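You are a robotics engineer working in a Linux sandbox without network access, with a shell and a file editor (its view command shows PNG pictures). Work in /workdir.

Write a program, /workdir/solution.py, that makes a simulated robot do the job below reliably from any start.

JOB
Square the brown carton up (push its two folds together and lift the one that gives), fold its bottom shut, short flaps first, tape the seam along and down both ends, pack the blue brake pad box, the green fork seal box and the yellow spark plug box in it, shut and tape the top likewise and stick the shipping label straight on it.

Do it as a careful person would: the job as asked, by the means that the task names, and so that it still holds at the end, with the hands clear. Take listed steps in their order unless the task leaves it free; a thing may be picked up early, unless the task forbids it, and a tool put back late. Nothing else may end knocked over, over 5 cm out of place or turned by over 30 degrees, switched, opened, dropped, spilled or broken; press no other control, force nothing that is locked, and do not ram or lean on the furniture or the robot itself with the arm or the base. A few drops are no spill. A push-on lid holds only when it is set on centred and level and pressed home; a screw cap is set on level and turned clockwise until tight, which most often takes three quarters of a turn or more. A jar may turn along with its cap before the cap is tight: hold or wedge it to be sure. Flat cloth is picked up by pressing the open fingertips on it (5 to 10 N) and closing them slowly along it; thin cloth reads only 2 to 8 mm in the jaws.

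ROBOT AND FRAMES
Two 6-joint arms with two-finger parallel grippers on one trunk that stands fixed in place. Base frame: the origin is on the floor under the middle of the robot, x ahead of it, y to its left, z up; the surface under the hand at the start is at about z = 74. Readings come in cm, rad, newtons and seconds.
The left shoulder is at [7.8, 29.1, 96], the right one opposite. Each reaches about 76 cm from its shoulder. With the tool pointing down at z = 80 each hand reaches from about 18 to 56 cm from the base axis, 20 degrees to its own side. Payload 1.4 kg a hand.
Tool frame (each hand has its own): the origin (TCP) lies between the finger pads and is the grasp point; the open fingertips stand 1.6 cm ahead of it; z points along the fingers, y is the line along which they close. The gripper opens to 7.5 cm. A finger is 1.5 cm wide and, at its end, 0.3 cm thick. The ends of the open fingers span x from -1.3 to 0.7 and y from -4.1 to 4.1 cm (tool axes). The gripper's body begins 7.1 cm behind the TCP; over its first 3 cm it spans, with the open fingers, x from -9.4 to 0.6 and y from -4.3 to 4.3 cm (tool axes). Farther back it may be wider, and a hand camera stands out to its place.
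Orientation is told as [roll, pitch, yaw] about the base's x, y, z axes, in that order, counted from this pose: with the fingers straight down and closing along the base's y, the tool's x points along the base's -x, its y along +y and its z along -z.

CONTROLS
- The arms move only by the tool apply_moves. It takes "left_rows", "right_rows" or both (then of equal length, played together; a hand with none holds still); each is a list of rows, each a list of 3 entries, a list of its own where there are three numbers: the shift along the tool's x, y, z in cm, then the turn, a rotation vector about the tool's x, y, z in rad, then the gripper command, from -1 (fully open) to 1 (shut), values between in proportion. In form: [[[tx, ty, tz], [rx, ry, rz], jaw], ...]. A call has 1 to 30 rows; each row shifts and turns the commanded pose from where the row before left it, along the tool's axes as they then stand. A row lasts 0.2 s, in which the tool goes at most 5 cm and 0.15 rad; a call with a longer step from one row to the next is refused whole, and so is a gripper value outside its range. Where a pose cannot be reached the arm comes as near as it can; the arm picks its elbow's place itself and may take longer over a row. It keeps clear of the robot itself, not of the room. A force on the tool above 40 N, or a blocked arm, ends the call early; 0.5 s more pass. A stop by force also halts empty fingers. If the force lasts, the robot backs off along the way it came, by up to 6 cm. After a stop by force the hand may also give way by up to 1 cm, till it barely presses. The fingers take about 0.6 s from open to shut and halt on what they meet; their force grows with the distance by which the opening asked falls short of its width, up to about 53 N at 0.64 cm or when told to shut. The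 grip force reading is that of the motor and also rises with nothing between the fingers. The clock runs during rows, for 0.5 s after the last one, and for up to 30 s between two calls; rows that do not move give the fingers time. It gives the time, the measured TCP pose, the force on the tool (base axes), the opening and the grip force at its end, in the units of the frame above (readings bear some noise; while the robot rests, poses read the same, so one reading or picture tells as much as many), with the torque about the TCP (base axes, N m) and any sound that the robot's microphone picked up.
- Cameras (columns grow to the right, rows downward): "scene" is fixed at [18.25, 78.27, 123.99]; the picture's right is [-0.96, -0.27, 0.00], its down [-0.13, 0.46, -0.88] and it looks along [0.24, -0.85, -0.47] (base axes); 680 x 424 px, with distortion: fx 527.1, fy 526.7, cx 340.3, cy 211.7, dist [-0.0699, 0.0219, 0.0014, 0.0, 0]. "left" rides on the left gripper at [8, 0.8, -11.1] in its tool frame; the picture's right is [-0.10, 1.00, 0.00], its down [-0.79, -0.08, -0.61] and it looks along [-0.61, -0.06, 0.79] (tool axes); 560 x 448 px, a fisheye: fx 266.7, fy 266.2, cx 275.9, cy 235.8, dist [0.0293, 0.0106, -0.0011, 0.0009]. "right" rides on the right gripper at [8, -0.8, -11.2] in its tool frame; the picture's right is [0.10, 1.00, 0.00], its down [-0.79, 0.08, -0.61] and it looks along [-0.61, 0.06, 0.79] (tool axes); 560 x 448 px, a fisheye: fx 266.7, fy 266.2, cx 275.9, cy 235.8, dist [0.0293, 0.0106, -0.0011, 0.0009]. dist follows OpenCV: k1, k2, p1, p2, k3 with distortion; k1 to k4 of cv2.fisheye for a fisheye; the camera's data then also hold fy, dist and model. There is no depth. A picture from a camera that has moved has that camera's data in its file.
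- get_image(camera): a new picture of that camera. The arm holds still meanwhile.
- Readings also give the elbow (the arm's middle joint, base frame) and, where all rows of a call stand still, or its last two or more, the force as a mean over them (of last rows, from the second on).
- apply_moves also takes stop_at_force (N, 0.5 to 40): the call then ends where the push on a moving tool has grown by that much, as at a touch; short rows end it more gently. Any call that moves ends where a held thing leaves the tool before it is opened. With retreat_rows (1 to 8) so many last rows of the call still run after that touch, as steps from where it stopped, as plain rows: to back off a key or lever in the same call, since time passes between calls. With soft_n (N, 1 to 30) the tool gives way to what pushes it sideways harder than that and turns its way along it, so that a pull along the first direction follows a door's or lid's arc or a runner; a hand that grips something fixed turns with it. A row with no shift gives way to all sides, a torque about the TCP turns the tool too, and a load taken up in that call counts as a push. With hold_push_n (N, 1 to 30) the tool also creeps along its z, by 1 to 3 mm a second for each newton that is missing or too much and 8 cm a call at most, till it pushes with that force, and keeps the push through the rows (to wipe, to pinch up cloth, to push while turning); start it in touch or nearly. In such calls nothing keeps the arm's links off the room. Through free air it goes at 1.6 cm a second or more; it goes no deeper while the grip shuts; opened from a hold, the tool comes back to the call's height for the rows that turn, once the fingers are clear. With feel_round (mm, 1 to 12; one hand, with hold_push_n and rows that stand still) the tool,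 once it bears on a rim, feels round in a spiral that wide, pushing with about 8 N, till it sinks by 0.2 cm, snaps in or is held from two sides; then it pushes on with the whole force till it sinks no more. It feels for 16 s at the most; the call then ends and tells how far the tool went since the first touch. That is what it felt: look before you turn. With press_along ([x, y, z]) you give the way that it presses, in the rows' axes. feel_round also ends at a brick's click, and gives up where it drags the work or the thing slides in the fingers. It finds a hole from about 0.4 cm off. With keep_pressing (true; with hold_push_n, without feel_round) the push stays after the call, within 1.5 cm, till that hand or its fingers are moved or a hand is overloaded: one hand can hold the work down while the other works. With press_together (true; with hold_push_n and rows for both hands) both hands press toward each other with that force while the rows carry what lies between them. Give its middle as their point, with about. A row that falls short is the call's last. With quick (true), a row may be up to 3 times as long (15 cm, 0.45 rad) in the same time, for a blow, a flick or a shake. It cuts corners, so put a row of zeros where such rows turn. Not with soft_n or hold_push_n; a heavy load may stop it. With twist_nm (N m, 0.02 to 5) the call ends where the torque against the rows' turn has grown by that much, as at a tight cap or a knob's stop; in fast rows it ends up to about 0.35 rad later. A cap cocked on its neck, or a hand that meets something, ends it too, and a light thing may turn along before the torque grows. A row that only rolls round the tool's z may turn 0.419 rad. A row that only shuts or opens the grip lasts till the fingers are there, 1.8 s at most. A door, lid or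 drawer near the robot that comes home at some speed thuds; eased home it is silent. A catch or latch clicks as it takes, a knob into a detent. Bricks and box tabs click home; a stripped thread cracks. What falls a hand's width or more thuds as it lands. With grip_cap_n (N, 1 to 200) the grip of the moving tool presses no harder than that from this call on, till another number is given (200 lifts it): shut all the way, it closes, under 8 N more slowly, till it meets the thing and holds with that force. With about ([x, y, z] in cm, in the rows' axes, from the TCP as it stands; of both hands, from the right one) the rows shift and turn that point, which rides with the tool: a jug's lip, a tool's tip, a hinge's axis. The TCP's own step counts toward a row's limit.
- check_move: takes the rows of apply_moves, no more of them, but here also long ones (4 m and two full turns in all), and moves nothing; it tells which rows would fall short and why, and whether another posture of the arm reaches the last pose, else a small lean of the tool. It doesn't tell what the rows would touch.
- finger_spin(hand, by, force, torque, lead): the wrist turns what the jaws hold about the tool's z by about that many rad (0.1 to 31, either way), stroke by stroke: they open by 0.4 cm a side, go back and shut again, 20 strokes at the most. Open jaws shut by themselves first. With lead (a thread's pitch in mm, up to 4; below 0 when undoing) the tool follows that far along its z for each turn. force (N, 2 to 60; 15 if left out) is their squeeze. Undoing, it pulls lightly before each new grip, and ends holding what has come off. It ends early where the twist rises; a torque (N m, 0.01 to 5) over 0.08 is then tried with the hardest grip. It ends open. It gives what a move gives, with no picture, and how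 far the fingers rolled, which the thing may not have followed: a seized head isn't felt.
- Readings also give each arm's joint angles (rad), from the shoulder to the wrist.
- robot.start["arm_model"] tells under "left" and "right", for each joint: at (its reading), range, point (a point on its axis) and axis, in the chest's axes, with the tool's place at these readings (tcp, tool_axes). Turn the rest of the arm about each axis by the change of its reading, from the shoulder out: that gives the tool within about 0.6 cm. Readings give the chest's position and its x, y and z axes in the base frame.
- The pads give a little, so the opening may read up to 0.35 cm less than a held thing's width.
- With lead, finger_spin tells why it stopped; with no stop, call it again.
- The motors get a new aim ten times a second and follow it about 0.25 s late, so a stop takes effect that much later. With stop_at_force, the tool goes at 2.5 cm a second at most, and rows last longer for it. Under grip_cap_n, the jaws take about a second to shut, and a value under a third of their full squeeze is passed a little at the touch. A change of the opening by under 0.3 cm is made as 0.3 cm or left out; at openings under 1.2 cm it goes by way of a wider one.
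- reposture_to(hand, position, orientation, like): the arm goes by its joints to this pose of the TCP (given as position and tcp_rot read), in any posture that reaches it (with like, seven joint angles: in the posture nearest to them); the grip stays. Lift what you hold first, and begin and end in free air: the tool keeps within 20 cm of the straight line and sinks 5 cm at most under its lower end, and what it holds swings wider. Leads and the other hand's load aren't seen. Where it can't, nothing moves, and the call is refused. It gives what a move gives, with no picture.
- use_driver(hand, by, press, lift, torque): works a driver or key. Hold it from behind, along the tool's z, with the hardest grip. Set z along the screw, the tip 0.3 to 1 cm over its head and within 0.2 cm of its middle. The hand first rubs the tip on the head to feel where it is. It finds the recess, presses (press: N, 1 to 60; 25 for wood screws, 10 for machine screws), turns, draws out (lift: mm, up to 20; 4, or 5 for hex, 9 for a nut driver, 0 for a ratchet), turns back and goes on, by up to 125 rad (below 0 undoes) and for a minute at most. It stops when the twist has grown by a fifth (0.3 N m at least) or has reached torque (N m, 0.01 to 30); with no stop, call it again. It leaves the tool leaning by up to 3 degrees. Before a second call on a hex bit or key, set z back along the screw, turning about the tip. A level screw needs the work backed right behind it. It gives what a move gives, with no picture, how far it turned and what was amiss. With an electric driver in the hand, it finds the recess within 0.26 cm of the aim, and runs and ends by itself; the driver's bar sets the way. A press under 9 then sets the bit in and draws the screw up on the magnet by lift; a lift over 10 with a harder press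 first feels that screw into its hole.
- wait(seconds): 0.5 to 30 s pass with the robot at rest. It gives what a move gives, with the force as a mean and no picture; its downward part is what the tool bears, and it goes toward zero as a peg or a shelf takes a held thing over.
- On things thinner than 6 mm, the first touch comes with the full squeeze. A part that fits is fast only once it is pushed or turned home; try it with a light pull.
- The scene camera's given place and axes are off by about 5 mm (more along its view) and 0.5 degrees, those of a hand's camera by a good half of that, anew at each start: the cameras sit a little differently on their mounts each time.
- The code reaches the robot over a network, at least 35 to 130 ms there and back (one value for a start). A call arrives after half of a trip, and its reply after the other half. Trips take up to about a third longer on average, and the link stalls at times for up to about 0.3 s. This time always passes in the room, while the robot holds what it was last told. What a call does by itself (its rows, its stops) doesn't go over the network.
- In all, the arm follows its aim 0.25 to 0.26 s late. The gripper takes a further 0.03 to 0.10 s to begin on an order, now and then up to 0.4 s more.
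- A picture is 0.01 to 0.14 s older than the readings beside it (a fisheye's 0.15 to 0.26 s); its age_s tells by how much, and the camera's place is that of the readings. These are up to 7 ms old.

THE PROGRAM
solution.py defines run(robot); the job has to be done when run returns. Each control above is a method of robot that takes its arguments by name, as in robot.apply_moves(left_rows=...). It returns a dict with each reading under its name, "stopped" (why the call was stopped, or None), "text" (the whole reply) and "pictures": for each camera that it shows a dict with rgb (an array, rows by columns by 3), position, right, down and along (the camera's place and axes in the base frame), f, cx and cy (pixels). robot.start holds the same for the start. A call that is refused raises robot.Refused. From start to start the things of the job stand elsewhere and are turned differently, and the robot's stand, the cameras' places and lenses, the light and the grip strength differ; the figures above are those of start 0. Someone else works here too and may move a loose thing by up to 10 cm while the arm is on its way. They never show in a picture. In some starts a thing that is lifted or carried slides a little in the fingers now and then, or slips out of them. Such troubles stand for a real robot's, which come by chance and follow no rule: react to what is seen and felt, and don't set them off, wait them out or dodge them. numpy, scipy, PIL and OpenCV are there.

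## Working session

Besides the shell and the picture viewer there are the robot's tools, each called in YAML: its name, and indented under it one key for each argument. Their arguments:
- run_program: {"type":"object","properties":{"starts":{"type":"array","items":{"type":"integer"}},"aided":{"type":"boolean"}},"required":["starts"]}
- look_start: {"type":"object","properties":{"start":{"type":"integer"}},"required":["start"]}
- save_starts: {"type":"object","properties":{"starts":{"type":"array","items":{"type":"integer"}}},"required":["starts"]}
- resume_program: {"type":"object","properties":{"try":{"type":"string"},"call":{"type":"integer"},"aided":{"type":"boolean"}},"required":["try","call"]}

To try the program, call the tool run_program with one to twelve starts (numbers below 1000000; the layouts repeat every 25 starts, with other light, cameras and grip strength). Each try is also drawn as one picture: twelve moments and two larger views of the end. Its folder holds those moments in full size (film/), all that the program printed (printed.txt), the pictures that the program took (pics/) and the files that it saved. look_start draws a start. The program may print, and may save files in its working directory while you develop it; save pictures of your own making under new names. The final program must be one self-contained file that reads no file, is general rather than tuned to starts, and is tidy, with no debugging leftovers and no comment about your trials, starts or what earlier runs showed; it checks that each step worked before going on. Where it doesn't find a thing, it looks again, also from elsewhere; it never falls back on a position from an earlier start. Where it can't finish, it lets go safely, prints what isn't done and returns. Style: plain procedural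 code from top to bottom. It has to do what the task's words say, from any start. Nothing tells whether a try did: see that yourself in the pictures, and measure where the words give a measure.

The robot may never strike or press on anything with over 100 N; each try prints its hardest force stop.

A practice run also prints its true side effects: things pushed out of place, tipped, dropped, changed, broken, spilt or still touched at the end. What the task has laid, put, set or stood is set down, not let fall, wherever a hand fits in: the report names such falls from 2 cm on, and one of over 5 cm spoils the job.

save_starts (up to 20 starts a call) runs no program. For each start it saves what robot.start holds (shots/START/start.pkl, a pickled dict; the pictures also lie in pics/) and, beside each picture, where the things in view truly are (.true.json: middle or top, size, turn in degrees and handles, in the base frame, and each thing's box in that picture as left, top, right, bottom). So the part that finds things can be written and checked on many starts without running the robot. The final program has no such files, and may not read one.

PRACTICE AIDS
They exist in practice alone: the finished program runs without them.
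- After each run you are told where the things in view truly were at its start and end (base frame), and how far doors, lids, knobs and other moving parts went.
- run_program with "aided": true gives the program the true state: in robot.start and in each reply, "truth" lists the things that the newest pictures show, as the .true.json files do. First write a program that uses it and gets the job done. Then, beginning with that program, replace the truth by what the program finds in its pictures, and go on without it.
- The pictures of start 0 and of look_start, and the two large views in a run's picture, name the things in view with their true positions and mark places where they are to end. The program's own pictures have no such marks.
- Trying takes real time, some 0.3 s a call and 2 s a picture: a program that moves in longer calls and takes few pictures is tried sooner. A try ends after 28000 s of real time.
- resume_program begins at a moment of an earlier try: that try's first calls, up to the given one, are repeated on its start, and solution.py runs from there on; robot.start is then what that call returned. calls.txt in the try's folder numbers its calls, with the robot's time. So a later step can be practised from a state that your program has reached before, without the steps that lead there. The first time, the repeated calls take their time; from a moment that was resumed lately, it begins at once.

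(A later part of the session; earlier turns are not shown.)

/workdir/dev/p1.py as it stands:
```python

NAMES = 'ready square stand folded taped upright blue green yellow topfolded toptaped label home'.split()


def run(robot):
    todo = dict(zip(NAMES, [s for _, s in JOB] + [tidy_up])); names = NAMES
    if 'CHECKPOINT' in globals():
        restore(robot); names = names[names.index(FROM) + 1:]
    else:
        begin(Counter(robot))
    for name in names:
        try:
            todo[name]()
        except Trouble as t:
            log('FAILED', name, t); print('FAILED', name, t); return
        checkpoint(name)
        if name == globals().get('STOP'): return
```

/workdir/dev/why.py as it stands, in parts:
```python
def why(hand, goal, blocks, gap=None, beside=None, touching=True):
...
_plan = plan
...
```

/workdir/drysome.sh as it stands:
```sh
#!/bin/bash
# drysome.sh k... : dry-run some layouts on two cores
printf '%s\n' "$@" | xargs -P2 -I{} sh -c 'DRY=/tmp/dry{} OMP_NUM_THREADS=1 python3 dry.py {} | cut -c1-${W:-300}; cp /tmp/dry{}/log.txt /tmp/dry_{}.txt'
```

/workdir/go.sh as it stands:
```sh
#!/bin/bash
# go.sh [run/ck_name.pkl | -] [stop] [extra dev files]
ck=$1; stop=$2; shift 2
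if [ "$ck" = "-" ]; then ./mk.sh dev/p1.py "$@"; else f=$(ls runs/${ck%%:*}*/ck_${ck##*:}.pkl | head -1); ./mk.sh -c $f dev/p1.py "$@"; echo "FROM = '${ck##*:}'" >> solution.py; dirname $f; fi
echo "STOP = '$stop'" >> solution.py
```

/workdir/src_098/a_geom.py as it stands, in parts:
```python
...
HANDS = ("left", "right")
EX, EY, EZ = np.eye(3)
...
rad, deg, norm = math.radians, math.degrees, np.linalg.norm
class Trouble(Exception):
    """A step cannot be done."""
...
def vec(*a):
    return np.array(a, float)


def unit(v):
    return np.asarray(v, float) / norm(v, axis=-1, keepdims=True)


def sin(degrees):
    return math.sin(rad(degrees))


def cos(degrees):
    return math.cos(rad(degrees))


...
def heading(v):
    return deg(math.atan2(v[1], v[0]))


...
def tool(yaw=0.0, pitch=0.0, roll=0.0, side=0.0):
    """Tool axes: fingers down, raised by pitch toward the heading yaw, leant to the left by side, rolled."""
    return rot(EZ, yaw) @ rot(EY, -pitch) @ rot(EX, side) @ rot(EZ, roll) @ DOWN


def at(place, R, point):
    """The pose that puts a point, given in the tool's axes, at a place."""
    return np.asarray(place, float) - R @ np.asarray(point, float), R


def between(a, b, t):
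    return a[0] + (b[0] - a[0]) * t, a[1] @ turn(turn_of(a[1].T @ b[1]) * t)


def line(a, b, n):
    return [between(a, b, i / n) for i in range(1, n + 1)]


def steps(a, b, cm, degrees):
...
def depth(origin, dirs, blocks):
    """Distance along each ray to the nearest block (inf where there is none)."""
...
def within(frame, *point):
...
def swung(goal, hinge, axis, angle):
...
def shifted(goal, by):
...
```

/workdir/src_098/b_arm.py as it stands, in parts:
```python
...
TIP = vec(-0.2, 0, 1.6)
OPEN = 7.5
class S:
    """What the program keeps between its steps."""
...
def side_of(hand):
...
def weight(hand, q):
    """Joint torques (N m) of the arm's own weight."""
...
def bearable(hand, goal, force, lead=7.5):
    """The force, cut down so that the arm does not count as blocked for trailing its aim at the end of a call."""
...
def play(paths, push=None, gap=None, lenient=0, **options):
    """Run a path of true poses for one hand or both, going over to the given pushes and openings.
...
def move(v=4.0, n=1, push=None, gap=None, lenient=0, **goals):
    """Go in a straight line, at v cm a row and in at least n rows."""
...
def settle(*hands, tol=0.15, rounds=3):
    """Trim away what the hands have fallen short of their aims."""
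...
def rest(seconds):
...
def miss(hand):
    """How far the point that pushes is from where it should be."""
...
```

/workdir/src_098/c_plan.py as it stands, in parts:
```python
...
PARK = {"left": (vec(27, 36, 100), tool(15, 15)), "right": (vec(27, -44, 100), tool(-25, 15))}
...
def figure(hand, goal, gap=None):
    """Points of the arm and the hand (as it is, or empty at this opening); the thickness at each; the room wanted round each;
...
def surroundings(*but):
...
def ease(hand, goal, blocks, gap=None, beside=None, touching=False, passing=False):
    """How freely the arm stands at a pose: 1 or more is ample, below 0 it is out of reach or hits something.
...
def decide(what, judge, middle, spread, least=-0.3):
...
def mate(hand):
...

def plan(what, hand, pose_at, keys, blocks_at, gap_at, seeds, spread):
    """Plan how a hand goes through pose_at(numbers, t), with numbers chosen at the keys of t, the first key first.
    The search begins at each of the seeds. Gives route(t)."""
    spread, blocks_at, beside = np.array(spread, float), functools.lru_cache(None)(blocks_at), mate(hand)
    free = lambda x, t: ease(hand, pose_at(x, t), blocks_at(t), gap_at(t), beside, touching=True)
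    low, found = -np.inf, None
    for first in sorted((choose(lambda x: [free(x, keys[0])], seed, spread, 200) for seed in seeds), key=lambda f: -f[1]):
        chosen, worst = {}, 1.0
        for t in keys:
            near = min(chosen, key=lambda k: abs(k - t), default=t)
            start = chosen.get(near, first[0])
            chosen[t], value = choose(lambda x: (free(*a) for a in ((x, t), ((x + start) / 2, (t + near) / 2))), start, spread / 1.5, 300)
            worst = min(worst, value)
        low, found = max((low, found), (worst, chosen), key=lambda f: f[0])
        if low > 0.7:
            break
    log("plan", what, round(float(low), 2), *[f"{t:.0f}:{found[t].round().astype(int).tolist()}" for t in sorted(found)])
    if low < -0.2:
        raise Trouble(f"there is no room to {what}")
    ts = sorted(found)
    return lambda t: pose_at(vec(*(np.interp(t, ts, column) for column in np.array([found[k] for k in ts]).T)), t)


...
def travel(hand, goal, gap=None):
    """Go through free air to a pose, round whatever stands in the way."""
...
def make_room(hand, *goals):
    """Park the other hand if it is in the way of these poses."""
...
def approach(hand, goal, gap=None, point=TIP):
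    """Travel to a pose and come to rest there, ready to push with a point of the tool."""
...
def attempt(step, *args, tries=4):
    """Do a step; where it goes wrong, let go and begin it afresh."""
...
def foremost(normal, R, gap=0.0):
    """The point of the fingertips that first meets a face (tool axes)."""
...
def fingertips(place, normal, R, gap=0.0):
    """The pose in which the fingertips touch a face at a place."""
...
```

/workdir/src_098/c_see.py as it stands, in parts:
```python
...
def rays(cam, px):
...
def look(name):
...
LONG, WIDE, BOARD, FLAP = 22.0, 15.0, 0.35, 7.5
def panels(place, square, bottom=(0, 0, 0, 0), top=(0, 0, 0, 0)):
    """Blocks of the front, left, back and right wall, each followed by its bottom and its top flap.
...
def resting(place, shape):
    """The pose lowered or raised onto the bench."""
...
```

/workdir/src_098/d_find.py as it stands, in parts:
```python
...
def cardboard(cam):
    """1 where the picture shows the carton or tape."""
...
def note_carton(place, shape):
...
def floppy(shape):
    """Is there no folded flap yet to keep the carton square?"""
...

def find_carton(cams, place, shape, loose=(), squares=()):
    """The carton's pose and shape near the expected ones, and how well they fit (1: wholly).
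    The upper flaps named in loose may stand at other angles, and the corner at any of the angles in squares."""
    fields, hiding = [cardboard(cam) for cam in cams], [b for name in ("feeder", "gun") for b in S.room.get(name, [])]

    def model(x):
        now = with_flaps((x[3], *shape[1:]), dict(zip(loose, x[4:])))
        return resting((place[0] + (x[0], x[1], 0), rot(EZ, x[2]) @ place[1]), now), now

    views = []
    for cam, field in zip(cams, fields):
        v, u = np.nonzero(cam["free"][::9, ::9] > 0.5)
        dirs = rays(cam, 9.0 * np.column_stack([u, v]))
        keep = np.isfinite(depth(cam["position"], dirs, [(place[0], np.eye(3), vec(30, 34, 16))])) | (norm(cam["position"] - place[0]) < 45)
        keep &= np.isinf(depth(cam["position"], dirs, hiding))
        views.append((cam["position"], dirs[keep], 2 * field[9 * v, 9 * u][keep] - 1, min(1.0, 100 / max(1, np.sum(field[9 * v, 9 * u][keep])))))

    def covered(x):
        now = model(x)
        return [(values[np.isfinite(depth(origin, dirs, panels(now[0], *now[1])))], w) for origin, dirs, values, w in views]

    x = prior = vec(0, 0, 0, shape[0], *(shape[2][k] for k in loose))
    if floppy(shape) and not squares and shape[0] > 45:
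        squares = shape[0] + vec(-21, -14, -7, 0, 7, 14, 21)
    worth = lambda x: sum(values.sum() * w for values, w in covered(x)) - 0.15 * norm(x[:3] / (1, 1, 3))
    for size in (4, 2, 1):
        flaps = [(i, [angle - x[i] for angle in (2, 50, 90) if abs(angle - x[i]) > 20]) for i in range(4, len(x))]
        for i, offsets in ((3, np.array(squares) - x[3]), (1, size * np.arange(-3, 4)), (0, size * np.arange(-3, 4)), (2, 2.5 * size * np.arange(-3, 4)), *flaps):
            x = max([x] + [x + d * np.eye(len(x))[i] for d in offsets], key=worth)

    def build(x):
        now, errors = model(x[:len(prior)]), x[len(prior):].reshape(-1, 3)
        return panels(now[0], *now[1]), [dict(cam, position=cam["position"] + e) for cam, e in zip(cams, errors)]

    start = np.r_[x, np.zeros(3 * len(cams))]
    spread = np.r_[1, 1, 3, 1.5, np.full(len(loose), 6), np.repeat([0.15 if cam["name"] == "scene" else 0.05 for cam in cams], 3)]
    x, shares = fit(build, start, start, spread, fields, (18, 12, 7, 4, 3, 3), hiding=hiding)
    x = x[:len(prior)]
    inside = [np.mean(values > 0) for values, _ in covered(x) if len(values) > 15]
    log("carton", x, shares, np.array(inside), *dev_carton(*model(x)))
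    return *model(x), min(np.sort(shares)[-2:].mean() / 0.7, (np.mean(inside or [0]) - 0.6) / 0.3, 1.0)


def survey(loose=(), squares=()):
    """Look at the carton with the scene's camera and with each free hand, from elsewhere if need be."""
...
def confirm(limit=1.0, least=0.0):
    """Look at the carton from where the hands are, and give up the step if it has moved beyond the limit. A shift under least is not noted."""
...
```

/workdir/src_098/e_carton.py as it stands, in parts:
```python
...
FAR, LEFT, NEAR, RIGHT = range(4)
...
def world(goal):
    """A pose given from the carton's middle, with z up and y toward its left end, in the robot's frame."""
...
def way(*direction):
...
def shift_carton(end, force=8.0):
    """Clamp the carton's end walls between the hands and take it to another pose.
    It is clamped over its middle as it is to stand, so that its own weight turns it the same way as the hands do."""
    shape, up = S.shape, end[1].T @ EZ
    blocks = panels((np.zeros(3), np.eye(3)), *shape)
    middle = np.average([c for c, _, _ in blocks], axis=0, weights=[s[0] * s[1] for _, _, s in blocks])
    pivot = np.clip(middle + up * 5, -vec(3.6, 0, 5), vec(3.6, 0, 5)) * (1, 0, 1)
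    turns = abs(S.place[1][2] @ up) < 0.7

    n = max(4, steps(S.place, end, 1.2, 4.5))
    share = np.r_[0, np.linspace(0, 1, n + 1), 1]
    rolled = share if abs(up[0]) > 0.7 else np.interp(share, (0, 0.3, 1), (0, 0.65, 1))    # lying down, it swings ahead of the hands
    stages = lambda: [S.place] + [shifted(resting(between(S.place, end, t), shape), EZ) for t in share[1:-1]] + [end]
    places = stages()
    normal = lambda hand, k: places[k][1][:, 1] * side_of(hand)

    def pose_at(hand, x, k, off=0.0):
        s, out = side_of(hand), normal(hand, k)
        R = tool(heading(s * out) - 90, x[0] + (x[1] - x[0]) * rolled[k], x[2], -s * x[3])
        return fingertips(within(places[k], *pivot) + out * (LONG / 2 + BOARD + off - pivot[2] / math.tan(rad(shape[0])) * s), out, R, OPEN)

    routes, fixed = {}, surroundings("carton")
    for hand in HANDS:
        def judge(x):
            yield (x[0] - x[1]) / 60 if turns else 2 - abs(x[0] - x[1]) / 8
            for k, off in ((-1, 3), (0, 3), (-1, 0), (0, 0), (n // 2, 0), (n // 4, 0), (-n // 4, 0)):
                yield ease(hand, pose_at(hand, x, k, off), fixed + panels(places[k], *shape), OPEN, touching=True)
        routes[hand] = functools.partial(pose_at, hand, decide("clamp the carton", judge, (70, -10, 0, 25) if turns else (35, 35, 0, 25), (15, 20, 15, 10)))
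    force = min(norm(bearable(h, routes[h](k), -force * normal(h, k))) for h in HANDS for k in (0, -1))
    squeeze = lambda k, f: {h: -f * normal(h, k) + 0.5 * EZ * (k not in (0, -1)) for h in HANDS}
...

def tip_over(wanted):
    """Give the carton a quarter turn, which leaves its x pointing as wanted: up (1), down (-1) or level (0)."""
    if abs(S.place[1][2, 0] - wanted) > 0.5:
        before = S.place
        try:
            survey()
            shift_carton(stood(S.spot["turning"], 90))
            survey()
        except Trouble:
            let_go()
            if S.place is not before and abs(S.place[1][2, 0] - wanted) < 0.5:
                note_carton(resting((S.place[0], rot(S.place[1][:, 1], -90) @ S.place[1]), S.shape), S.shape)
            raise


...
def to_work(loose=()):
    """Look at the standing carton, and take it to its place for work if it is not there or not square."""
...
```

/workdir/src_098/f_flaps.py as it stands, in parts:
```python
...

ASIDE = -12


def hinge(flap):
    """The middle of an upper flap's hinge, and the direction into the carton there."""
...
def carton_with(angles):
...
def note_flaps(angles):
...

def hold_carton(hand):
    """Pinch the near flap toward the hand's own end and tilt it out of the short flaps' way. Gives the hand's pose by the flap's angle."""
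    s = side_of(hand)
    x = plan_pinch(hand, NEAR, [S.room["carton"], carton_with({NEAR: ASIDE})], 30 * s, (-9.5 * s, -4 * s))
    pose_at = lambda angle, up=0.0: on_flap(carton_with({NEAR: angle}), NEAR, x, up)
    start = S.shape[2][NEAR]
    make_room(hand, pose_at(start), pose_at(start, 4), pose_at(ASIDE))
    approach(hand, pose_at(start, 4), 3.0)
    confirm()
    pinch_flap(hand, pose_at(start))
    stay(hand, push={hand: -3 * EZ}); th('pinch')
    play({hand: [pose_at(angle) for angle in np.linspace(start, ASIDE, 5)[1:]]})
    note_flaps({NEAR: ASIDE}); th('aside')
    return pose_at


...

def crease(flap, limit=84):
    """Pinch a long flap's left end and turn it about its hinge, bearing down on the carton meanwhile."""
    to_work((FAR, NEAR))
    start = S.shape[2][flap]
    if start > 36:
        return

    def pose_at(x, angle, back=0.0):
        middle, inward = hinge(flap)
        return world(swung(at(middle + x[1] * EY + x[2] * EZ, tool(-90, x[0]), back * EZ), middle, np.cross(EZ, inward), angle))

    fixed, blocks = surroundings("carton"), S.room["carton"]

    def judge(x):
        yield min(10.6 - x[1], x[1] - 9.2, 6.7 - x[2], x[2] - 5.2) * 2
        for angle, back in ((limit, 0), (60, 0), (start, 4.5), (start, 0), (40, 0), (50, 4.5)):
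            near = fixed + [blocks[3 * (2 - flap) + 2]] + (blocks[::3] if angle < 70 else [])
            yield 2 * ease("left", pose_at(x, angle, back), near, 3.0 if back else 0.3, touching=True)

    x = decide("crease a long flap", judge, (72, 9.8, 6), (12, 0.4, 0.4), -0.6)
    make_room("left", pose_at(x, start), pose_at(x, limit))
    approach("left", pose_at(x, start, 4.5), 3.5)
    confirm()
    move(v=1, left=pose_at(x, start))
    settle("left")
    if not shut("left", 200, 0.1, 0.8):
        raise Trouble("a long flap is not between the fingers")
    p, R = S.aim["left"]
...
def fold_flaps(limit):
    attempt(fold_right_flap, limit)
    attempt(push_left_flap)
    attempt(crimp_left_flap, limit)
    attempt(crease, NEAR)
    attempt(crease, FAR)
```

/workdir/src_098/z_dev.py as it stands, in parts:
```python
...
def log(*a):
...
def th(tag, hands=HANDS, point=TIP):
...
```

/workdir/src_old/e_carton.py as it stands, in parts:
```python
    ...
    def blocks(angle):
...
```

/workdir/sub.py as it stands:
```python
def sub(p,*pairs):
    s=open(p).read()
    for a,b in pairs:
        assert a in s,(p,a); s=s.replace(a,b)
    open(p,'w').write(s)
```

```bash
cd /workdir && python3 - <<'E'
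from sub import sub
import re
s=open('src/f_flaps.py').read()
a=s.index('def hold_carton'); b=s.index('def crease')
new='''def on_short_flap(flap, r, angle):
    """The place on a short flap at r from its hinge, a little toward the robot from its middle."""
    middle, inward = hinge(flap)
    return middle + r * (inward * sin(angle) + EZ * cos(angle)) - 3 * EX


def straddle(angle):
    return np.interp(angle, (90, 123, 135, 152), (7.2, 6.4, 3.8, 2.1))


def plan_astride(flap, keys, blocks_at, beside_at=None):
    """The right hand's route, by the angle of a short flap, with one fingertip on that flap and the other outside its wall."""
    inward = hinge(flap)[1]
    left = np.sign(inward[1])

    def pose_at(x, angle):
        lean = np.clip(x[1], np.interp(angle, (60, 123), (-15, 5)), 20)
        R = tool(heading(left * inward) - np.interp(angle, (30, 70), (102, 90)), x[0], 0, left * lean)
        tip = on_short_flap(flap, np.interp(angle, (50, 90, 123, 135, 152), (5.8, 5.2, 5.7, 4.5, 3.6)), angle)
        return world(at(tip, R, TIP + left * straddle(angle) / 2 * EY))

    return plan("fold a short flap", "right", pose_at, keys, blocks_at, straddle, [(10, 12)], (12, 8), beside_at)


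def crimp(route, limit):
    """Take a short flap down into the carton and pinch it toward its wall, so that it springs back to about level."""
    for angle in (106, 123, 135, limit):
        move(v=0.6, n=4, right=route(angle), gap=dict(right=straddle(angle)), push=dict(right=-2.3 * EZ), lenient=2); th('k%d' % angle)
        if norm(miss("right")) > 2.2:
            raise Trouble("a short flap does not give")
    rest(10)


def uncrimp(route):
    move(n=5, right=route(123), gap=dict(right=straddle(123)), push=dict(right=np.zeros(3)), lenient=2)
    move(v=1, right=route(90), gap=dict(right=straddle(90)), lenient=2)
    move(v=1, right=shifted(route(90), 4 * EZ)); th('free')


def push_short_flaps(limit, low=125):
    """Push both short flaps over at once, so that the carton is pushed neither away nor askew, and crimp the right one."""
    to_work((LEFT, NEAR, RIGHT))
    flaps, start, fixed = dict(left=LEFT, right=RIGHT), S.shape[2], surroundings("carton")
    blocks_at = lambda angle: fixed + carton_with({LEFT: np.clip(angle, 0, low), RIGHT: max(angle, 0)})

    def left_pose(x, angle):
        out = EZ * sin(angle) - hinge(LEFT)[1] * cos(angle)
        place = on_short_flap(LEFT, np.interp(angle, (0, 60, 120), (5.4, 6, 5.5)), angle) + out * BOARD / 2
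        return world(fingertips(place, out, tool(x[0] - 90, x[1] + np.interp(angle, (0, 60, 128), (82, 55, 38)), x[2])))

    routes = dict(left=plan("fold a short flap", "left", left_pose, (low, 100, 70, 50, 30, -15), blocks_at, lambda angle: 0,
                            [(0, 0, 0), (0, 0, 70), (0, 0, -70)], (12, 8, 35), lambda angle: None))
    routes["right"] = plan_astride(RIGHT, (limit, 123, 90, 65, 40, -15), blocks_at, lambda angle: figure("left", routes["left"](min(angle, low)), 0))
    bent_to = lambda hand, t: t + start[flaps[hand]] * np.clip(1 - t / low, 0, 1)

    def bend(a, b, *hands):
        forces = {h: 3.0 * (way(*hinge(flaps[h])[1]) * cos(bent_to(h, b)) - EZ * sin(bent_to(h, b))) for h in hands}
        play({h: [routes[h](bent_to(h, t)) for t in np.linspace(a, b, int((b - a) / 4) + 2)[1:]] for h in hands}, forces, lenient=1); th('a%d' % b)
        if any(miss(h) @ unit(forces[h]) < -2.5 or norm(miss(h)) > 3.5 for h in hands):
            raise Trouble("a short flap does not give")
        note_flaps({flaps[h]: max(start[flaps[h]], 0.58 * bent_to(h, b)) for h in hands})

    approach("right", routes["right"](bent_to("right", -15)), straddle(0), TIP + 3 * EY)
    approach("left", routes["left"](bent_to("left", -15)), 0)
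    confirm()
    for a, b in itertools.pairwise((-15, 0, 12, 30, 60, 90)):
        bend(a, b, *HANDS)
    bend(90, low, "left")
    crimp(routes["right"], limit)
    play(dict(left=[routes["left"](t) for t in np.linspace(low, 45, 14)[1:]]), dict(left=np.zeros(3)))
    uncrimp(routes["right"])
    note_flaps({RIGHT: 92})
    survey((LEFT, RIGHT))
    if min(S.shape[2][LEFT], S.shape[2][RIGHT]) < 52:
        raise Trouble("a short flap has sprung back")


def crimp_left_flap(limit):
    to_work()
    travel("left", PARK["left"])
    fixed = surroundings("carton")
    route = plan_astride(LEFT, (limit, 123, 90), lambda angle: fixed + carton_with({LEFT: angle}))
    approach("right", shifted(route(90), 4 * EZ), straddle(90), TIP - 3 * EY)
    confirm()
    move(v=0.6, right=route(90), push=dict(right=-2.3 * EZ)); th('a90')
    crimp(route, limit)
    uncrimp(route)
    note_flaps({LEFT: 92})


'''
s=s[:a]+new+s[b:]
s=s.replace('ASIDE = -12\n\n\n','')
open('src/f_flaps.py','w').write(s)
sub('src/f_flaps.py',
 ('''    attempt(fold_right_flap, limit)
    attempt(push_left_flap)
''','''    attempt(push_short_flaps, limit)
'''),
 ('''    fixed, blocks = surroundings("carton"), S.room["carton"]

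    def judge(x):
        yield min(10.6 - x[1], x[1] - 9.2, 6.7 - x[2], x[2] - 5.2) * 2''','''    fixed, blocks = surroundings("carton"), S.room["carton"]
    c, A, s = blocks[3 * (2 - flap) + 2]

    def judge(x):
        yield min(10.6 - x[1], x[1] - 9.2, 6.7 - x[2], x[2] - 4.0) * 2'''),
 ('near = fixed + [blocks[3 * (2 - flap) + 2]] +','near = fixed + [(c, A, s + (1, 0.4, 0.3))] +'),
 ('(72, 9.8, 6), (12, 0.4, 0.4)','(76, 9.9, 5.4), (12, 0.4, 0.6)'))
sub('src/c_plan.py',
 ('def plan(what, hand, pose_at, keys, blocks_at, gap_at, seeds, spread):','def plan(what, hand, pose_at, keys, blocks_at, gap_at, seeds, spread, beside_at=None):'),
 ('''    spread, blocks_at, beside = np.array(spread, float), functools.lru_cache(None)(blocks_at), mate(hand)
    free = lambda x, t: ease(hand, pose_at(x, t), blocks_at(t), gap_at(t), beside, touching=True)''',
 '''    spread, (blocks_at, beside_at) = np.array(spread, float), map(functools.lru_cache(None), (blocks_at, beside_at or (lambda t: mate(hand))))
    free = lambda x, t: ease(hand, pose_at(x, t), blocks_at(t), gap_at(t), beside_at(t), touching=True)'''))

# vision: shared coverage, tilt of the hanging carton
s=open('src/d_find.py').read()
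a=s.index('    views = []\n    for cam, field in zip(cams, fields):'); b=s.index('    x = prior = vec(0, 0, 0, shape[0]')
s=s[:a]+'''    covered = lambda x: covering(views, panels(model(x)[0], *model(x)[1]))
'''+s[b:]
s=s.replace('''    fields, hiding = [cardboard(cam) for cam in cams], [b for name in ("feeder", "gun") for b in S.room.get(name, [])]
''','''    fields, hiding, views = sight_lines(cams, place[0])
''').replace('''def find_carton(''','''def sight_lines(cams, middle):
    """Where the pictures show cardboard, the blocks that may hide it, and for each picture some lines of sight near middle:
    their origin, their directions, whether they show cardboard (-1 to 1), and their weight."""
    fields, hiding, views = [cardboard(cam) for cam in cams], [b for name in ("feeder", "gun") for b in S.room.get(name, [])], []
    for cam, field in zip(cams, fields):
        v, u = 9 * np.array(np.nonzero(cam["free"][::9, ::9] > 0.5))
        dirs = rays(cam, np.column_stack([u, v]).astype(float))
        keep = np.isfinite(depth(cam["position"], dirs, [(middle, np.eye(3), vec(30, 34, 16))])) | (norm(cam["position"] - middle) < 45)
        keep &= np.isinf(depth(cam["position"], dirs, hiding))
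        views.append((cam["position"], dirs[keep], 2 * field[v, u][keep] - 1, min(1.0, 100 / max(1, np.sum(field[v, u][keep])))))
    return fields, hiding, views


def covering(views, blocks):
    """For each picture, what the lines of sight that meet the blocks show, weighted."""
    return [weight * values[np.isfinite(depth(origin, dirs, blocks))] for origin, dirs, values, weight in views]


def find_swing(place, pivot):
    """By how much the carton, hanging from a pivot, has swung about its length beyond the pose expected."""
    views = sight_lines([look(name) for name in S.cal], place[0])[2]
    worth = lambda x: sum(v.sum() for v in covering(views, panels(swung(place, pivot, place[1][:, 1], x[0]), x[1], *S.shape[1:])))
    x = vec(0, S.shape[0])
    for i, offsets in ((0, range(-80, 81, 8)), (1, range(-16, 17, 4) if floppy(S.shape) else ()), (0, range(-8, 9, 2))):
        x = max([x] + [x + d * np.eye(2)[i] for d in offsets], key=worth)
    log("swing", x)
    return x[0]


def find_carton(''').replace('''    worth = lambda x: sum(values.sum() * w for values, w in covered(x)) - 0.15 * norm(x[:3] / (1, 1, 3))''',
'''    worth = lambda x: sum(v.sum() for v in covered(x)) - 0.15 * norm(x[:3] / (1, 1, 3)) - 0.02 * np.abs(x - prior)[4:].sum()''').replace(
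'''for values, _ in covered(x) if len(values) > 15]''','''for values in covered(x) if len(values) > 15]''')
open('src/d_find.py','w').write(s)

s=open('src/e_carton.py').read()
a=s.index('    n = max(4, steps(S.place, end, 1.2, 4.5))'); b=s.index('def tip_over')
s=s[:a]+'''    n = max(4, steps(S.place, end, 1.2, 6))

    def stages():
        """The carton's poses: it is lifted to clear the bench as it turns, and sinks only at the last."""
        places = [shifted(resting(between(S.place, end, t), shape), EZ) for t in np.linspace(0, 1, n + 1)]
        heights = [within(place, *pivot)[2] for place in places]
        return [S.place] + [shifted(place, EZ * (max(heights[:k + 2]) - heights[k])) for k, place in enumerate(places)] + [end]

    places = stages()
    normal = lambda hand, k: places[k][1][:, 1] * side_of(hand)

    def pose_at(hand, x, k, rolled, off=0.0):
        s, out = side_of(hand), normal(hand, k)
        R = tool(heading(s * out) - 90, x[0] - rolled, x[1], -s * x[2])
        return fingertips(within(places[k], *pivot) + out * (LONG / 2 + BOARD + off - pivot[2] / math.tan(rad(shape[0])) * s), out, R, OPEN)

    routes, fixed, most, first = {}, surroundings("carton"), 72 * turns, 40 * turns
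    for hand in HANDS:
        def judge(x):
            for k, rolled, off in ((-1, most, 3), (0, 0, 3), (-2, most, 0), (0, 0, 0), (-1, 0.3 * first, 3), (n // 2, first / 2, 0), (-2, 0.3 * first, 0)):
                yield ease(hand, pose_at(hand, x, k, rolled, off), fixed + panels(places[k], *shape), OPEN, touching=True)
        routes[hand] = functools.partial(pose_at, hand, decide("clamp the carton", judge, (65 if turns else 35, 0, 25), (15, 15, 10)))
    force = min(norm(bearable(h, routes[h](k, first * -k), -force * normal(h, k))) for h in HANDS for k in (0, -1))
    squeeze = lambda k, f: {h: -f * normal(h, k) + 0.5 * EZ * (k not in (0, -1)) for h in HANDS}
    both = lambda *where: {h: routes[h](*where) for h in HANDS}
    make_room("left", routes["left"](0, 0, 3))
    for hand in HANDS:
        approach(hand, routes[hand](0, 0, 3), OPEN, foremost(normal(hand, 0), routes[hand](0, 0)[1], OPEN))
    confirm()
    places = stages()
    move(v=1, **both(0, 0, 0.6))
    settle(*HANDS)
    move(v=0.3, n=4, **both(0, 0), push=squeeze(0, force), lenient=2); th('clamp'); log('force', force)
    play({h: line(routes[h](0, 0), routes[h](1, 0), 2) + [routes[h](k + 1, first * k / n) for k in range(1, n + 1)] for h in HANDS},
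         squeeze(-2, force), lenient=2); th('over')
    note_carton(end, shape)
    rolled = first
    for _ in range(3 * turns):
        rest(1)
        wanted = np.clip(rolled - find_swing(places[-2], within(places[-2], *pivot)), 0.3 * first, most)
        if abs(wanted - rolled) < 7:
            break
        play({h: [routes[h](-2, t) for t in np.linspace(rolled, wanted, 9)[1:]] for h in HANDS}, lenient=2); th('turned')
        rolled = wanted
    move(v=0.5, **both(-1, rolled), push=squeeze(-1, force), lenient=2); th('down')
    move(n=4, **both(-1, rolled, 0.4), push=squeeze(-1, 0))
    move(v=1, **both(-1, rolled, 3)); th('free')


'''+s[b:]
s=s.replace('''    turns = abs(S.place[1][2] @ up) < 0.7

''','''    turns = int(abs(S.place[1][2] @ up) < 0.7)
''')
open('src/e_carton.py','w').write(s)
E
cat dry_more.py; grep -n "plan(" src/*.py | grep -v "def plan" | cut -c1-150
```

```text
def f_box2(cam, n, *a, **k): return (S.spot[n] if n in S.spot else vec(*named(n)['centre'][:2], named(n)['yaw'] % 180)), G['BOXES'][n][1]
_roll = G['roll']
def f_roll(*a, **k): _roll(*a, **k); return 3
_move = G['move']
def f_move(*a, **k): _move(*a, **k); S.heard.append('snap')
def f_sight(): G['watch']('right', G['corners'](*G['carried'](G['shifted'](G['label_place'](), 6 * G['EZ']), G['SHEET'])), 4, 16); return np.zeros(3)
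def f_packed(n):
    for b, t in ((1, 0), (7, -60)): G['watch']('right', G['corners']((*G['world']((-2 * G['EZ'], np.eye(3))), vec(6.5, 10, 0))), b, 30, t)
    return S.spot[n][2] == 0
G.update(find_box=f_box2, roll=f_roll, move=f_move, check_grip=lambda: 0, is_packed=f_packed, sight_label=f_sight, check_label=lambda: 0, lab=lambda *a: 0)
src/f_flaps.py:40:    return plan("fold a short flap", "right", pose_at, keys, blocks_at, straddle, [(10, 12)], (12, 8), beside_at)
src/f_flaps.py:69:    routes = dict(left=plan("fold a short flap", "left", left_pose, (low, 100, 70, 50, 30, -15), blocks_at, lambda angle: 0,
```

```bash
cd /workdir && echo "G['find_swing'] = lambda *a: -15" >> dry_more.py && ./go.sh - upright && time W=260 ./drysome.sh 2 4 5 6 10 13 && grep "plan\|clamp\|crease" /tmp/dry_6.txt /tmp/dry_4.txt | cut -c1-220
```

```text
4 ok 231 cpu 24 ['decide clamp the carton [72.64 -4.1  17.96] 0.13', 'plan fold a short flap 0.15 -15:[25, 10] 40:[17, 3] 65:[15, 3] 90:[12, 4] 123:[11, 5] 152:[11, 7]']
2 ok 229 cpu 26 ['decide clamp the carton [75.32  3.07 22.18] -0.24', 'plan fold a short flap 0.11 -15:[24, 9] 40:[17, 3] 65:[15, 3] 90:[12, 5] 123:[11, 5] 152:[11, 7]']
FAILED stand there is no room to clamp the carton
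6 ok 92 cpu 14 ['decide clamp the carton [73.79  4.51  4.47] -0.32', 'TROUBLE there is no room to clamp the carton', 'decide clamp the carton [73.79  4.51  4.47] -0.32', 'TROUBLE there is no room to clamp the carton', 'decide clamp the carton [73.79  4.51  4.4
5 ok 233 cpu 25 ['decide clamp the carton [75.32  6.51 24.77] -0.23', 'plan fold a short flap 0.25 -15:[24, 10] 40:[17, 4] 65:[15, 4] 90:[11, 5] 123:[11, 5] 152:[10, 8]']
10 ok 234 cpu 24 ['decide clamp the carton [72.01 -7.85 18.34] 0.15']
13 ok 232 cpu 23 ['decide clamp the carton [71.19 -4.2  19.19] 0.27']
/tmp/dry_6.txt:decide clamp the carton [63.84 22.03 38.83] 0.48
/tmp/dry_6.txt:decide clamp the carton [73.79  4.51  4.47] -0.32
/tmp/dry_6.txt:TROUBLE there is no room to clamp the carton
/tmp/dry_6.txt:decide clamp the carton [63.84 22.03 38.83] 0.48
/tmp/dry_6.txt:decide clamp the carton [73.79  4.51  4.47] -0.32
/tmp/dry_6.txt:TROUBLE there is no room to clamp the carton
/tmp/dry_6.txt:decide clamp the carton [63.84 22.03 38.83] 0.48
/tmp/dry_6.txt:decide clamp the carton [73.79  4.51  4.47] -0.32
/tmp/dry_6.txt:TROUBLE there is no room to clamp the carton
/tmp/dry_6.txt:decide clamp the carton [63.84 22.03 38.83] 0.48
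/tmp/dry_6.txt:decide clamp the carton [73.79  4.51  4.47] -0.32
/tmp/dry_6.txt:TROUBLE there is no room to clamp the carton
/tmp/dry_6.txt:FAILED stand there is no room to clamp the carton
/tmp/dry_4.txt:decide clamp the carton [63.29 27.14 28.96] 1.0
/tmp/dry_4.txt:decide clamp the carton [72.64 -4.1  17.96] 0.13
/tmp/dry_4.txt:plan fold a short flap 1.0 -15:[9, -5, 61] 30:[9, -5, 61] 50:[9, -5, 61] 70:[9, -5, 61] 100:[9, -5, 61] 125:[9, -5, 59]
/tmp/dry_4.txt:plan fold a short flap 0.15 -15:[25, 10] 40:[17, 3] 65:[15, 3] 90:[12, 4] 123:[11, 5] 152:[11, 7]
/tmp/dry_4.txt:plan fold a short flap 0.98 90:[11, 10] 123:[11, 10] 152:[10, 12]
/tmp/dry_4.txt:== crease 2
/tmp/dry_4.txt:decide crease a long flap [76.   9.9  5.4] 1.0
/tmp/dry_4.txt:== crease 0
/tmp/dry_4.txt:decide crease a long flap [77.58  9.92  5.42] 1.0
/tmp/dry_4.txt:decide clamp the carton [69.38 -0.1  28.47] 1.0
/tmp/dry_4.txt:decide clamp the carton [77.04 -9.17 24.02] 0.68
/tmp/dry_4.txt:decide clamp the carton [67.7   0.   25.99] 1.0
/tmp/dry_4.txt:decide clamp the carton [ 71.82 -10.84  23.82] 1.0
real	1m13.243s
user	2m15.929s
sys	0m0.479s
```

```bash
cd /workdir && python3 - <<'E'
from sub import sub
sub('src/e_carton.py',
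('''        return [S.place] + [shifted(place, EZ * (max(heights[:k + 2]) - heights[k])) for k, place in enumerate(places)] + [end]''',
 '''        return [S.place] + [shifted(place, vec(-4 * turns * k / n, 0, max(heights[:k + 2]) - heights[k])) for k, place in enumerate(places)] + [end]'''),
('tool(heading(s * out) - 90, x[0] - rolled, x[1], -s * x[2])','tool(heading(s * out) - 90, x[0] - x[1] * rolled, x[2], -s * x[3])'),
('''    routes, fixed, most, first = {}, surroundings("carton"), 72 * turns, 40 * turns''','''    routes, fixed = {}, surroundings("carton")'''),
('''            for k, rolled, off in ((-1, most, 3), (0, 0, 3), (-2, most, 0), (0, 0, 0), (-1, 0.3 * first, 3), (n // 2, first / 2, 0), (-2, 0.3 * first, 0)):''',
 '''            yield (x[1] - 40) / 35 if turns else 2 - abs(x[1]) / 8
            for k, rolled, off in ((-1, 1, 3), (0, 0, 3), (-2, 1, 0), (0, 0, 0), (-1, 0.2, 3), (n // 2, 0.3, 0), (-2, 0.2, 0)):'''),
('(65 if turns else 35, 0, 25), (15, 15, 10))','(68, 75, 0, 25) if turns else (35, 0, 0, 25), (15, 20, 15, 10))'),
('routes[h](k, first * -k)','routes[h](k, -k)'),
('routes[h](k + 1, first * k / n)','routes[h](k + 1, 0.6 * k / n)'),
('    rolled = first\n','    rolled = 0.6\n'),
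('np.clip(rolled - find_swing(places[-2], within(places[-2], *pivot)), 0.3 * first, most)','np.clip(rolled - find_swing(places[-2], within(places[-2], *pivot)) / 65, 0.2, 1)'),
('abs(wanted - rolled) < 7','abs(wanted - rolled) < 0.1'))
E
cat dev/why.py; ./go.sh - upright dev/why.py && time W=260 ./drysome.sh 2 6 && grep "plan\|clamp\|crease\|why\|^ " /tmp/dry_2.txt /tmp/dry_6.txt | cut -c1-220 | head -50
```

```text
def why(hand, goal, blocks, gap=None, beside=None, touching=True):
    points, thick, wanted, margin = figure(hand, goal, gap)
    keep = wanted > 0.25 if touching else wanted > 0
    points, thick, wanted = points[keep], thick[keep], wanted[keep]
    each = [((clearance(points, [b]) - thick) / wanted) for b in blocks]
    k = int(np.argmin([e.min() for e in each])); i = each[k].argmin()
    out = f'margin {(margin - 0.03) / 0.22:.2f} q{solve(hand, goal)[0].round(1)} block{k - len(blocks)} {each[k].min():.2f} at {((points[i] - goal[0]) @ goal[1]).round(1)}'
    if beside is not None:
        gaps = cdist(points, beside[0]) - 1.5 * (thick[:, None] + beside[1]); i, j = np.unravel_index(gaps.argmin(), gaps.shape)
        o = S.aim[other(hand)]
        out += f' mate {gaps.min() / 2.5:.2f} mine {((points[i] - goal[0]) @ goal[1]).round(1)} theirs {((beside[0][j] - o[0]) @ o[1]).round(1)}'
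    return out


_plan = plan
def plan(what, hand, pose_at, keys, blocks_at, gap_at, seeds, spread):
    route = _plan(what, hand, pose_at, keys, blocks_at, gap_at, seeds, spread)
    for t in keys:
        log('   why', t, why(hand, route(t), blocks_at(t), gap_at(t), mate(hand)))
    return route
2 FAIL TypeError('plan() takes 8 positional arguments but 9 were given') ['<lambda>:2229', 'fold_flaps:1643', 'attempt:649', 'push_short_flaps:1557']
6 FAIL TypeError('plan() takes 8 positional arguments but 9 were given') ['<lambda>:2229', 'fold_flaps:1643', 'attempt:649', 'push_short_flaps:1557']
/tmp/dry_2.txt:decide clamp the carton [60.12 75.4  14.59 36.46] 1.0
/tmp/dry_2.txt:decide clamp the carton [67.88 60.75 -7.76 22.34] 0.59
/tmp/dry_6.txt:decide clamp the carton [66.1  63.79 15.87 25.72] 0.67
/tmp/dry_6.txt:decide clamp the carton [68.86 57.56 -3.46 22.35] 0.5
real	0m8.746s
user	0m16.003s
sys	0m0.163s
```

```bash
cd /workdir && python3 - <<'E'
from sub import sub
sub('dev/why.py',('seeds, spread):\n    route = _plan(what, hand, pose_at, keys, blocks_at, gap_at, seeds, spread)','seeds, spread, beside_at=None):\n    route = _plan(what, hand, pose_at, keys, blocks_at, gap_at, seeds, spread, beside_at)'),('gap_at(t), mate(hand))','gap_at(t), beside_at(t) if beside_at else mate(hand))'))
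E
./go.sh - folded dev/why.py && W=260 ./drysome.sh 2 6 && grep -A6 "plan.*-15:.[0-9]*, [0-9]*\] " /tmp/dry_2.txt /tmp/dry_6.txt | cut -c15-200 | head -30; grep spots /tmp/dry_2.txt
```

```text
2 ok 151 cpu 15 ['plan fold a short flap 0.11 -15:[24, 9] 40:[17, 3] 65:[15, 3] 90:[12, 5] 123:[11, 5] 152:[11, 7]']
6 ok 150 cpu 18 ['plan fold a short flap -0.15 -15:[28, 8] 40:[19, 1] 65:[17, 2] 90:[14, 3] 123:[11, 5] 152:[12, 5]']
:plan fold a short flap 0.11 -15:[24, 9] 40:[17, 3] 65:[15, 3] 90:[12, 5] 123:[11, 5] 152:[11, 7]
-   why 152 margin 1.00 q[-0.1  0.9  1.   1.3  1.4 -0.8] block-4 1.08 at [  0.6   5.6 -10.1] mate 3.13 mine [ 19.1  22.8 -18.7] theirs [  4.1 -18.9   0.3]
-   why 123 margin 1.40 q[-0.1  0.8  1.1  1.2  1.4 -0.7] block-4 0.97 at [  3.5   0.3 -11.4] mate 3.08 mine [  0.4   7.  -26.5] theirs [-8.  -6.2 -0.9]
-   why 90 margin 1.00 q[-0.1  0.8  1.   1.3  1.4 -0.7] block-22 1.50 at [30.3 28.7 -7.9] mate 3.13 mine [ 19.5  21.9 -18.3] theirs [  3.6 -18.8  -1.4]
-   why 65 margin 1.00 q[-0.1  0.7  1.   1.3  1.4 -0.7] block-22 1.50 at [31.  27.7 -7.8] mate 3.35 mine [ 20.   21.3 -18.3] theirs [  4.1 -18.4  -3.3]
-   why 40 margin 1.00 q[-0.2  0.7  1.   1.3  1.4 -0.6] block-22 1.50 at [34.1 24.4 -8.4] mate 4.03 mine [ 24.6  20.  -16.5] theirs [  5.6 -18.1  -1.4]
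-   why -15 margin 0.11 q[-0.3  0.9  0.5  1.5  1.2 -0.7] block-22 1.50 at [35.  28.9 -9.5] mate 5.23 mine [ 29.7  25.9 -12. ] theirs [ 12.3 -16.3  -2.6]

:plan fold a short flap -0.15 -15:[28, 8] 40:[19, 1] 65:[17, 2] 90:[14, 3] 123:[11, 5] 152:[12, 5]
-   why 152 margin 0.93 q[-0.2  0.9  0.9  1.3  1.4 -0.8] block-4 0.93 at [  0.6   0.7 -10.1] mate 2.59 mine [  5.5  14.5 -28.1] theirs [-5.  -7.8 -1.2]
-   why 123 margin 1.05 q[-0.2  0.9  1.   1.3  1.4 -0.8] block-4 0.96 at [  3.5   0.3 -11.4] mate 2.46 mine [  3.8  12.  -27.7] theirs [-4.9 -7.8 -1.4]
-   why 90 margin 1.00 q[-0.2  0.8  1.   1.3  1.4 -0.8] block-4 1.33 at [ 0.6  4.8 -7.1] mate 3.26 mine [ 11.5  19.3 -24.6] theirs [-3.4 -7.1 -4.5]
-   why 65 margin 1.00 q[-0.2  0.7  1.   1.3  1.3 -0.8] block-22 1.50 at [29.2 31.1 -8.7] mate 3.64 mine [ 14.   20.5 -22.6] theirs [  0.9 -14.7   2.9]
-   why 40 margin 1.00 q[-0.3  0.7  0.9  1.3  1.3 -0.7] block-22 1.50 at [32.7 27.9 -9.5] mate 3.97 mine [ 18.5  19.9 -20.8] theirs [  2.6 -13.4  -0.1]
-   why -15 margin 0.00 q[-0.4  1.   0.5  1.5  1.1 -0.8] block-1 1.37 at [ 0.7  4.4 -1. ] mate 5.86 mine [ 22.8  25.5 -15.6] theirs [ 9.3 -9.3 -2.9]
spots work [ 47. -25. 125.] turning [ 45. -23.  92.] gun [ 69. -65.  -8.] rest [ 58. -68.  18.]
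```

```bash
cd /workdir && python3 - <<'E'
from sub import sub
sub('src/f_flaps.py',('(102, 90)), x[0], 0, left * lean)','(102, 90)), x[0] + np.interp(angle, (-15, 50), (18, 0)), 0, left * lean)'))
E
./go.sh - upright && W=260 ./drysome.sh 2 6 5 17; ./go.sh 098_start213:square upright
```

```text
2 ok 230 cpu 23 ['plan fold a short flap 0.24 -15:[11, 14] 40:[17, 3] 65:[15, 3] 90:[12, 5] 123:[11, 5] 152:[11, 7]']
6 ok 230 cpu 27 ['plan fold a short flap -0.03 -15:[15, 12] 40:[19, 1] 65:[17, 2] 90:[14, 3] 123:[11, 5] 152:[12, 5]']
5 ok 232 cpu 22 ['plan fold a short flap 0.34 -15:[11, 14] 40:[17, 4] 65:[15, 4] 90:[11, 5] 123:[11, 5] 152:[10, 8]']
17 ok 231 cpu 22 []
resume at call 172
runs/098_start213
```

```bash
cd /workdir && python3 - <<'E'
from sub import sub
sub('src/f_flaps.py',('np.interp(angle, (90, 123, 135, 152), (7.2, 6.4, 3.8, 2.1))','np.interp(angle, (12, 75, 90, 123, 135, 152), (1.5, 7.2, 7.2, 6.4, 3.8, 2.1))'),
('(18, 0)), 0, left * lean)','(10, 0)), 0, left * lean)'),
('''        play({h: [routes[h](bent_to(h, t)) for t in np.linspace(a, b, int((b - a) / 4) + 2)[1:]] for h in hands}, forces, lenient=1); th('a%d' % b)''',
'''        paths = {h: [routes[h](bent_to(h, t)) for t in np.linspace(a, b, int((b - a) / 4) + 2)[1:]] for h in hands}
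        play(paths, forces, {h: straddle(bent_to(h, b)) for h in hands if h == "right"}, lenient=1); th('a%d' % b)'''),
('''straddle(0), TIP + 3 * EY)''','''straddle(bent_to("right", -15)), TIP + 2 * EY)'''),
('(-15, 0, 12, 30, 60, 90)','(-15, 0, 12, 30, 52, 75, 90)'))
E
./go.sh - upright && W=260 ./drysome.sh 2 6; ./go.sh 098_start213:square upright
```

```text
2 ok 231 cpu 21 ['plan fold a short flap 0.43 -15:[16, 14] 40:[16, 3] 65:[15, 3] 90:[12, 5] 123:[11, 5] 152:[11, 7]']
6 ok 231 cpu 26 ['plan fold a short flap 0.19 -15:[18, 12] 40:[17, 2] 65:[17, 2] 90:[14, 3] 123:[11, 5] 152:[12, 5]']
resume at call 172
runs/098_start213
```

resume_program:
  try: "098_start213"
  call: 172
  aided: true

```text
start 213: the program ran to its end; ended at 973 s after 388 calls; force stops 0; side effects: none; picture: runs/100_start213/film.png
truly, at the start (base frame, cm): brown carton middle [48.0, -17.0, 74.2], turned -90.0 degrees; blue brake pad box middle [43.3, 20.0, 75.8], turned -3.0 degrees; brown carton inside top [43.5, -17.0, 81.8], turned -90.0 degrees; green fork seal box middle [42.2, 5.1, 75.7], turned -4.0 degrees; yellow spark plug box middle [43.3, 12.5, 75.7], turned -2.0 degrees; shipping label middle [58.4, 10.0, 81.5], turned -92.0 degrees; brown carton left bottom flap middle [39.5, -13.5, 74.8], turned to 0.0 degrees (shut 90.0, open 0.0); brown carton front bottom flap middle [39.1, -17.0, 74.2], turned to 0.0 degrees (shut 90.0, open 0.0); brown carton left wall middle [48.0, -13.5, 74.8], turned to 2.0 degrees (shut 90.0, open 0.0); brown carton back bottom flap middle [39.1, -32.0, 75.1], turned to 0.0 degrees (shut 90.0, open 0.0); brown carton right bottom flap middle [39.5, -35.5, 74.4], turned to -0.0 degrees (shut 90.0, open 0.0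); brown carton left top flap middle [56.5, -13.5, 74.8], turned to 0.0 degrees (shut 90.0, open 0.0); brown carton back wall middle [48.0, -32.0, 75.1], turned to 178.0 degrees (shut 90.0, open 0.0); brown carton front top flap middle [56.9, -17.0, 74.2], turned to 0.0 degrees (shut 90.0, open 0.0); orange spares tray middle [42.9, 12.5, 74.7], turned -93.0 degrees; brown carton right wall middle [48.0, -35.5, 74.4], turned to 2.0 degrees (shut 90.0, open 0.0)
truly, at the end (base frame, cm): brown carton middle [52.9, -17.8, 79.2], turned -90.0 degrees; blue brake pad box middle [43.3, 20.0, 75.8], turned -3.0 degrees; green fork seal box middle [42.2, 5.1, 75.7], turned -4.0 degrees; yellow spark plug box middle [43.3, 12.5, 75.7], turned -2.0 degrees; shipping label middle [58.4, 10.0, 81.5], turned -92.0 degrees; brown carton left top flap middle [45.2, -6.5, 87.7], turned to -0.0 degrees (shut 90.0, open 0.0); brown carton back top flap middle [37.6, -17.7, 88.1], turned to 0.9 degrees (shut 90.0, open 0.0); brown carton right top flap middle [45.2, -28.9, 87.7], turned to -0.0 degrees (shut 90.0, open 0.0); brown carton left wall middle [45.2, -6.5, 79.2], turned to 90.3 degrees (shut 90.0, open 0.0); brown carton back wall middle [37.5, -17.7, 79.2], turned to 89.7 degrees (shut 90.0, open 0.0); brown carton front top flap middle [52.9, -17.8, 88.1], turned to 0.5 degrees (shut 90.0, open 0.0); brown carton right wall middle [45.2, -28.9, 79.2], turned to 90.3 degrees (shut 90.0, open 0.0); brown carton left bottom flap middle [45.2, -10.4, 74.8], turned to 93.0 degrees (shut 90.0, open 0.0); orange spares tray middle [42.9, 12.5, 74.7], turned -93.0 degrees; brown carton front bottom flap middle [49.1, -17.8, 74.2], turned to 90.4 degrees (shut 90.0, open 0.0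); label feeder middle [61.0, 9.9, 77.7], turned -92.0 degrees
truly, parts that move: brown carton left bottom flap turns from 90 (shut) to 0 (open) degrees: 0 at the start, 0 to 158 on the way, 93 at the end; brown carton front bottom flap turns from 90 (shut) to 0 (open) degrees: 0 at the start, -2.5 to 90.6 on the way, 90.4 at the end; brown carton left wall turns from 90 (shut) to 0 (open) degrees: 2 at the start, 2 to 135 on the way, 90.3 at the end; brown carton back bottom flap turns from 90 (shut) to 0 (open) degrees: 0 at the start, 0 to 90.7 on the way, 90.4 at the end; brown carton right bottom flap turns from 90 (shut) to 0 (open) degrees: -0 at the start, -0 to 156.3 on the way, 93.8 at the end; brown carton left top flap turns from 90 (shut) to 0 (open) degrees: 0 at the start, 0 to 0 on the way, -0 at the end; brown carton back wall turns from 90 (shut) to 0 (open) degrees: 178 at the start, 45 to 178 on the way, 89.7 at the end; brown carton front top flap turns from 90 (shut) to 0 (open) degrees: 0 at the start, 0 to 1.4 on the way, 0.5 at the end
```

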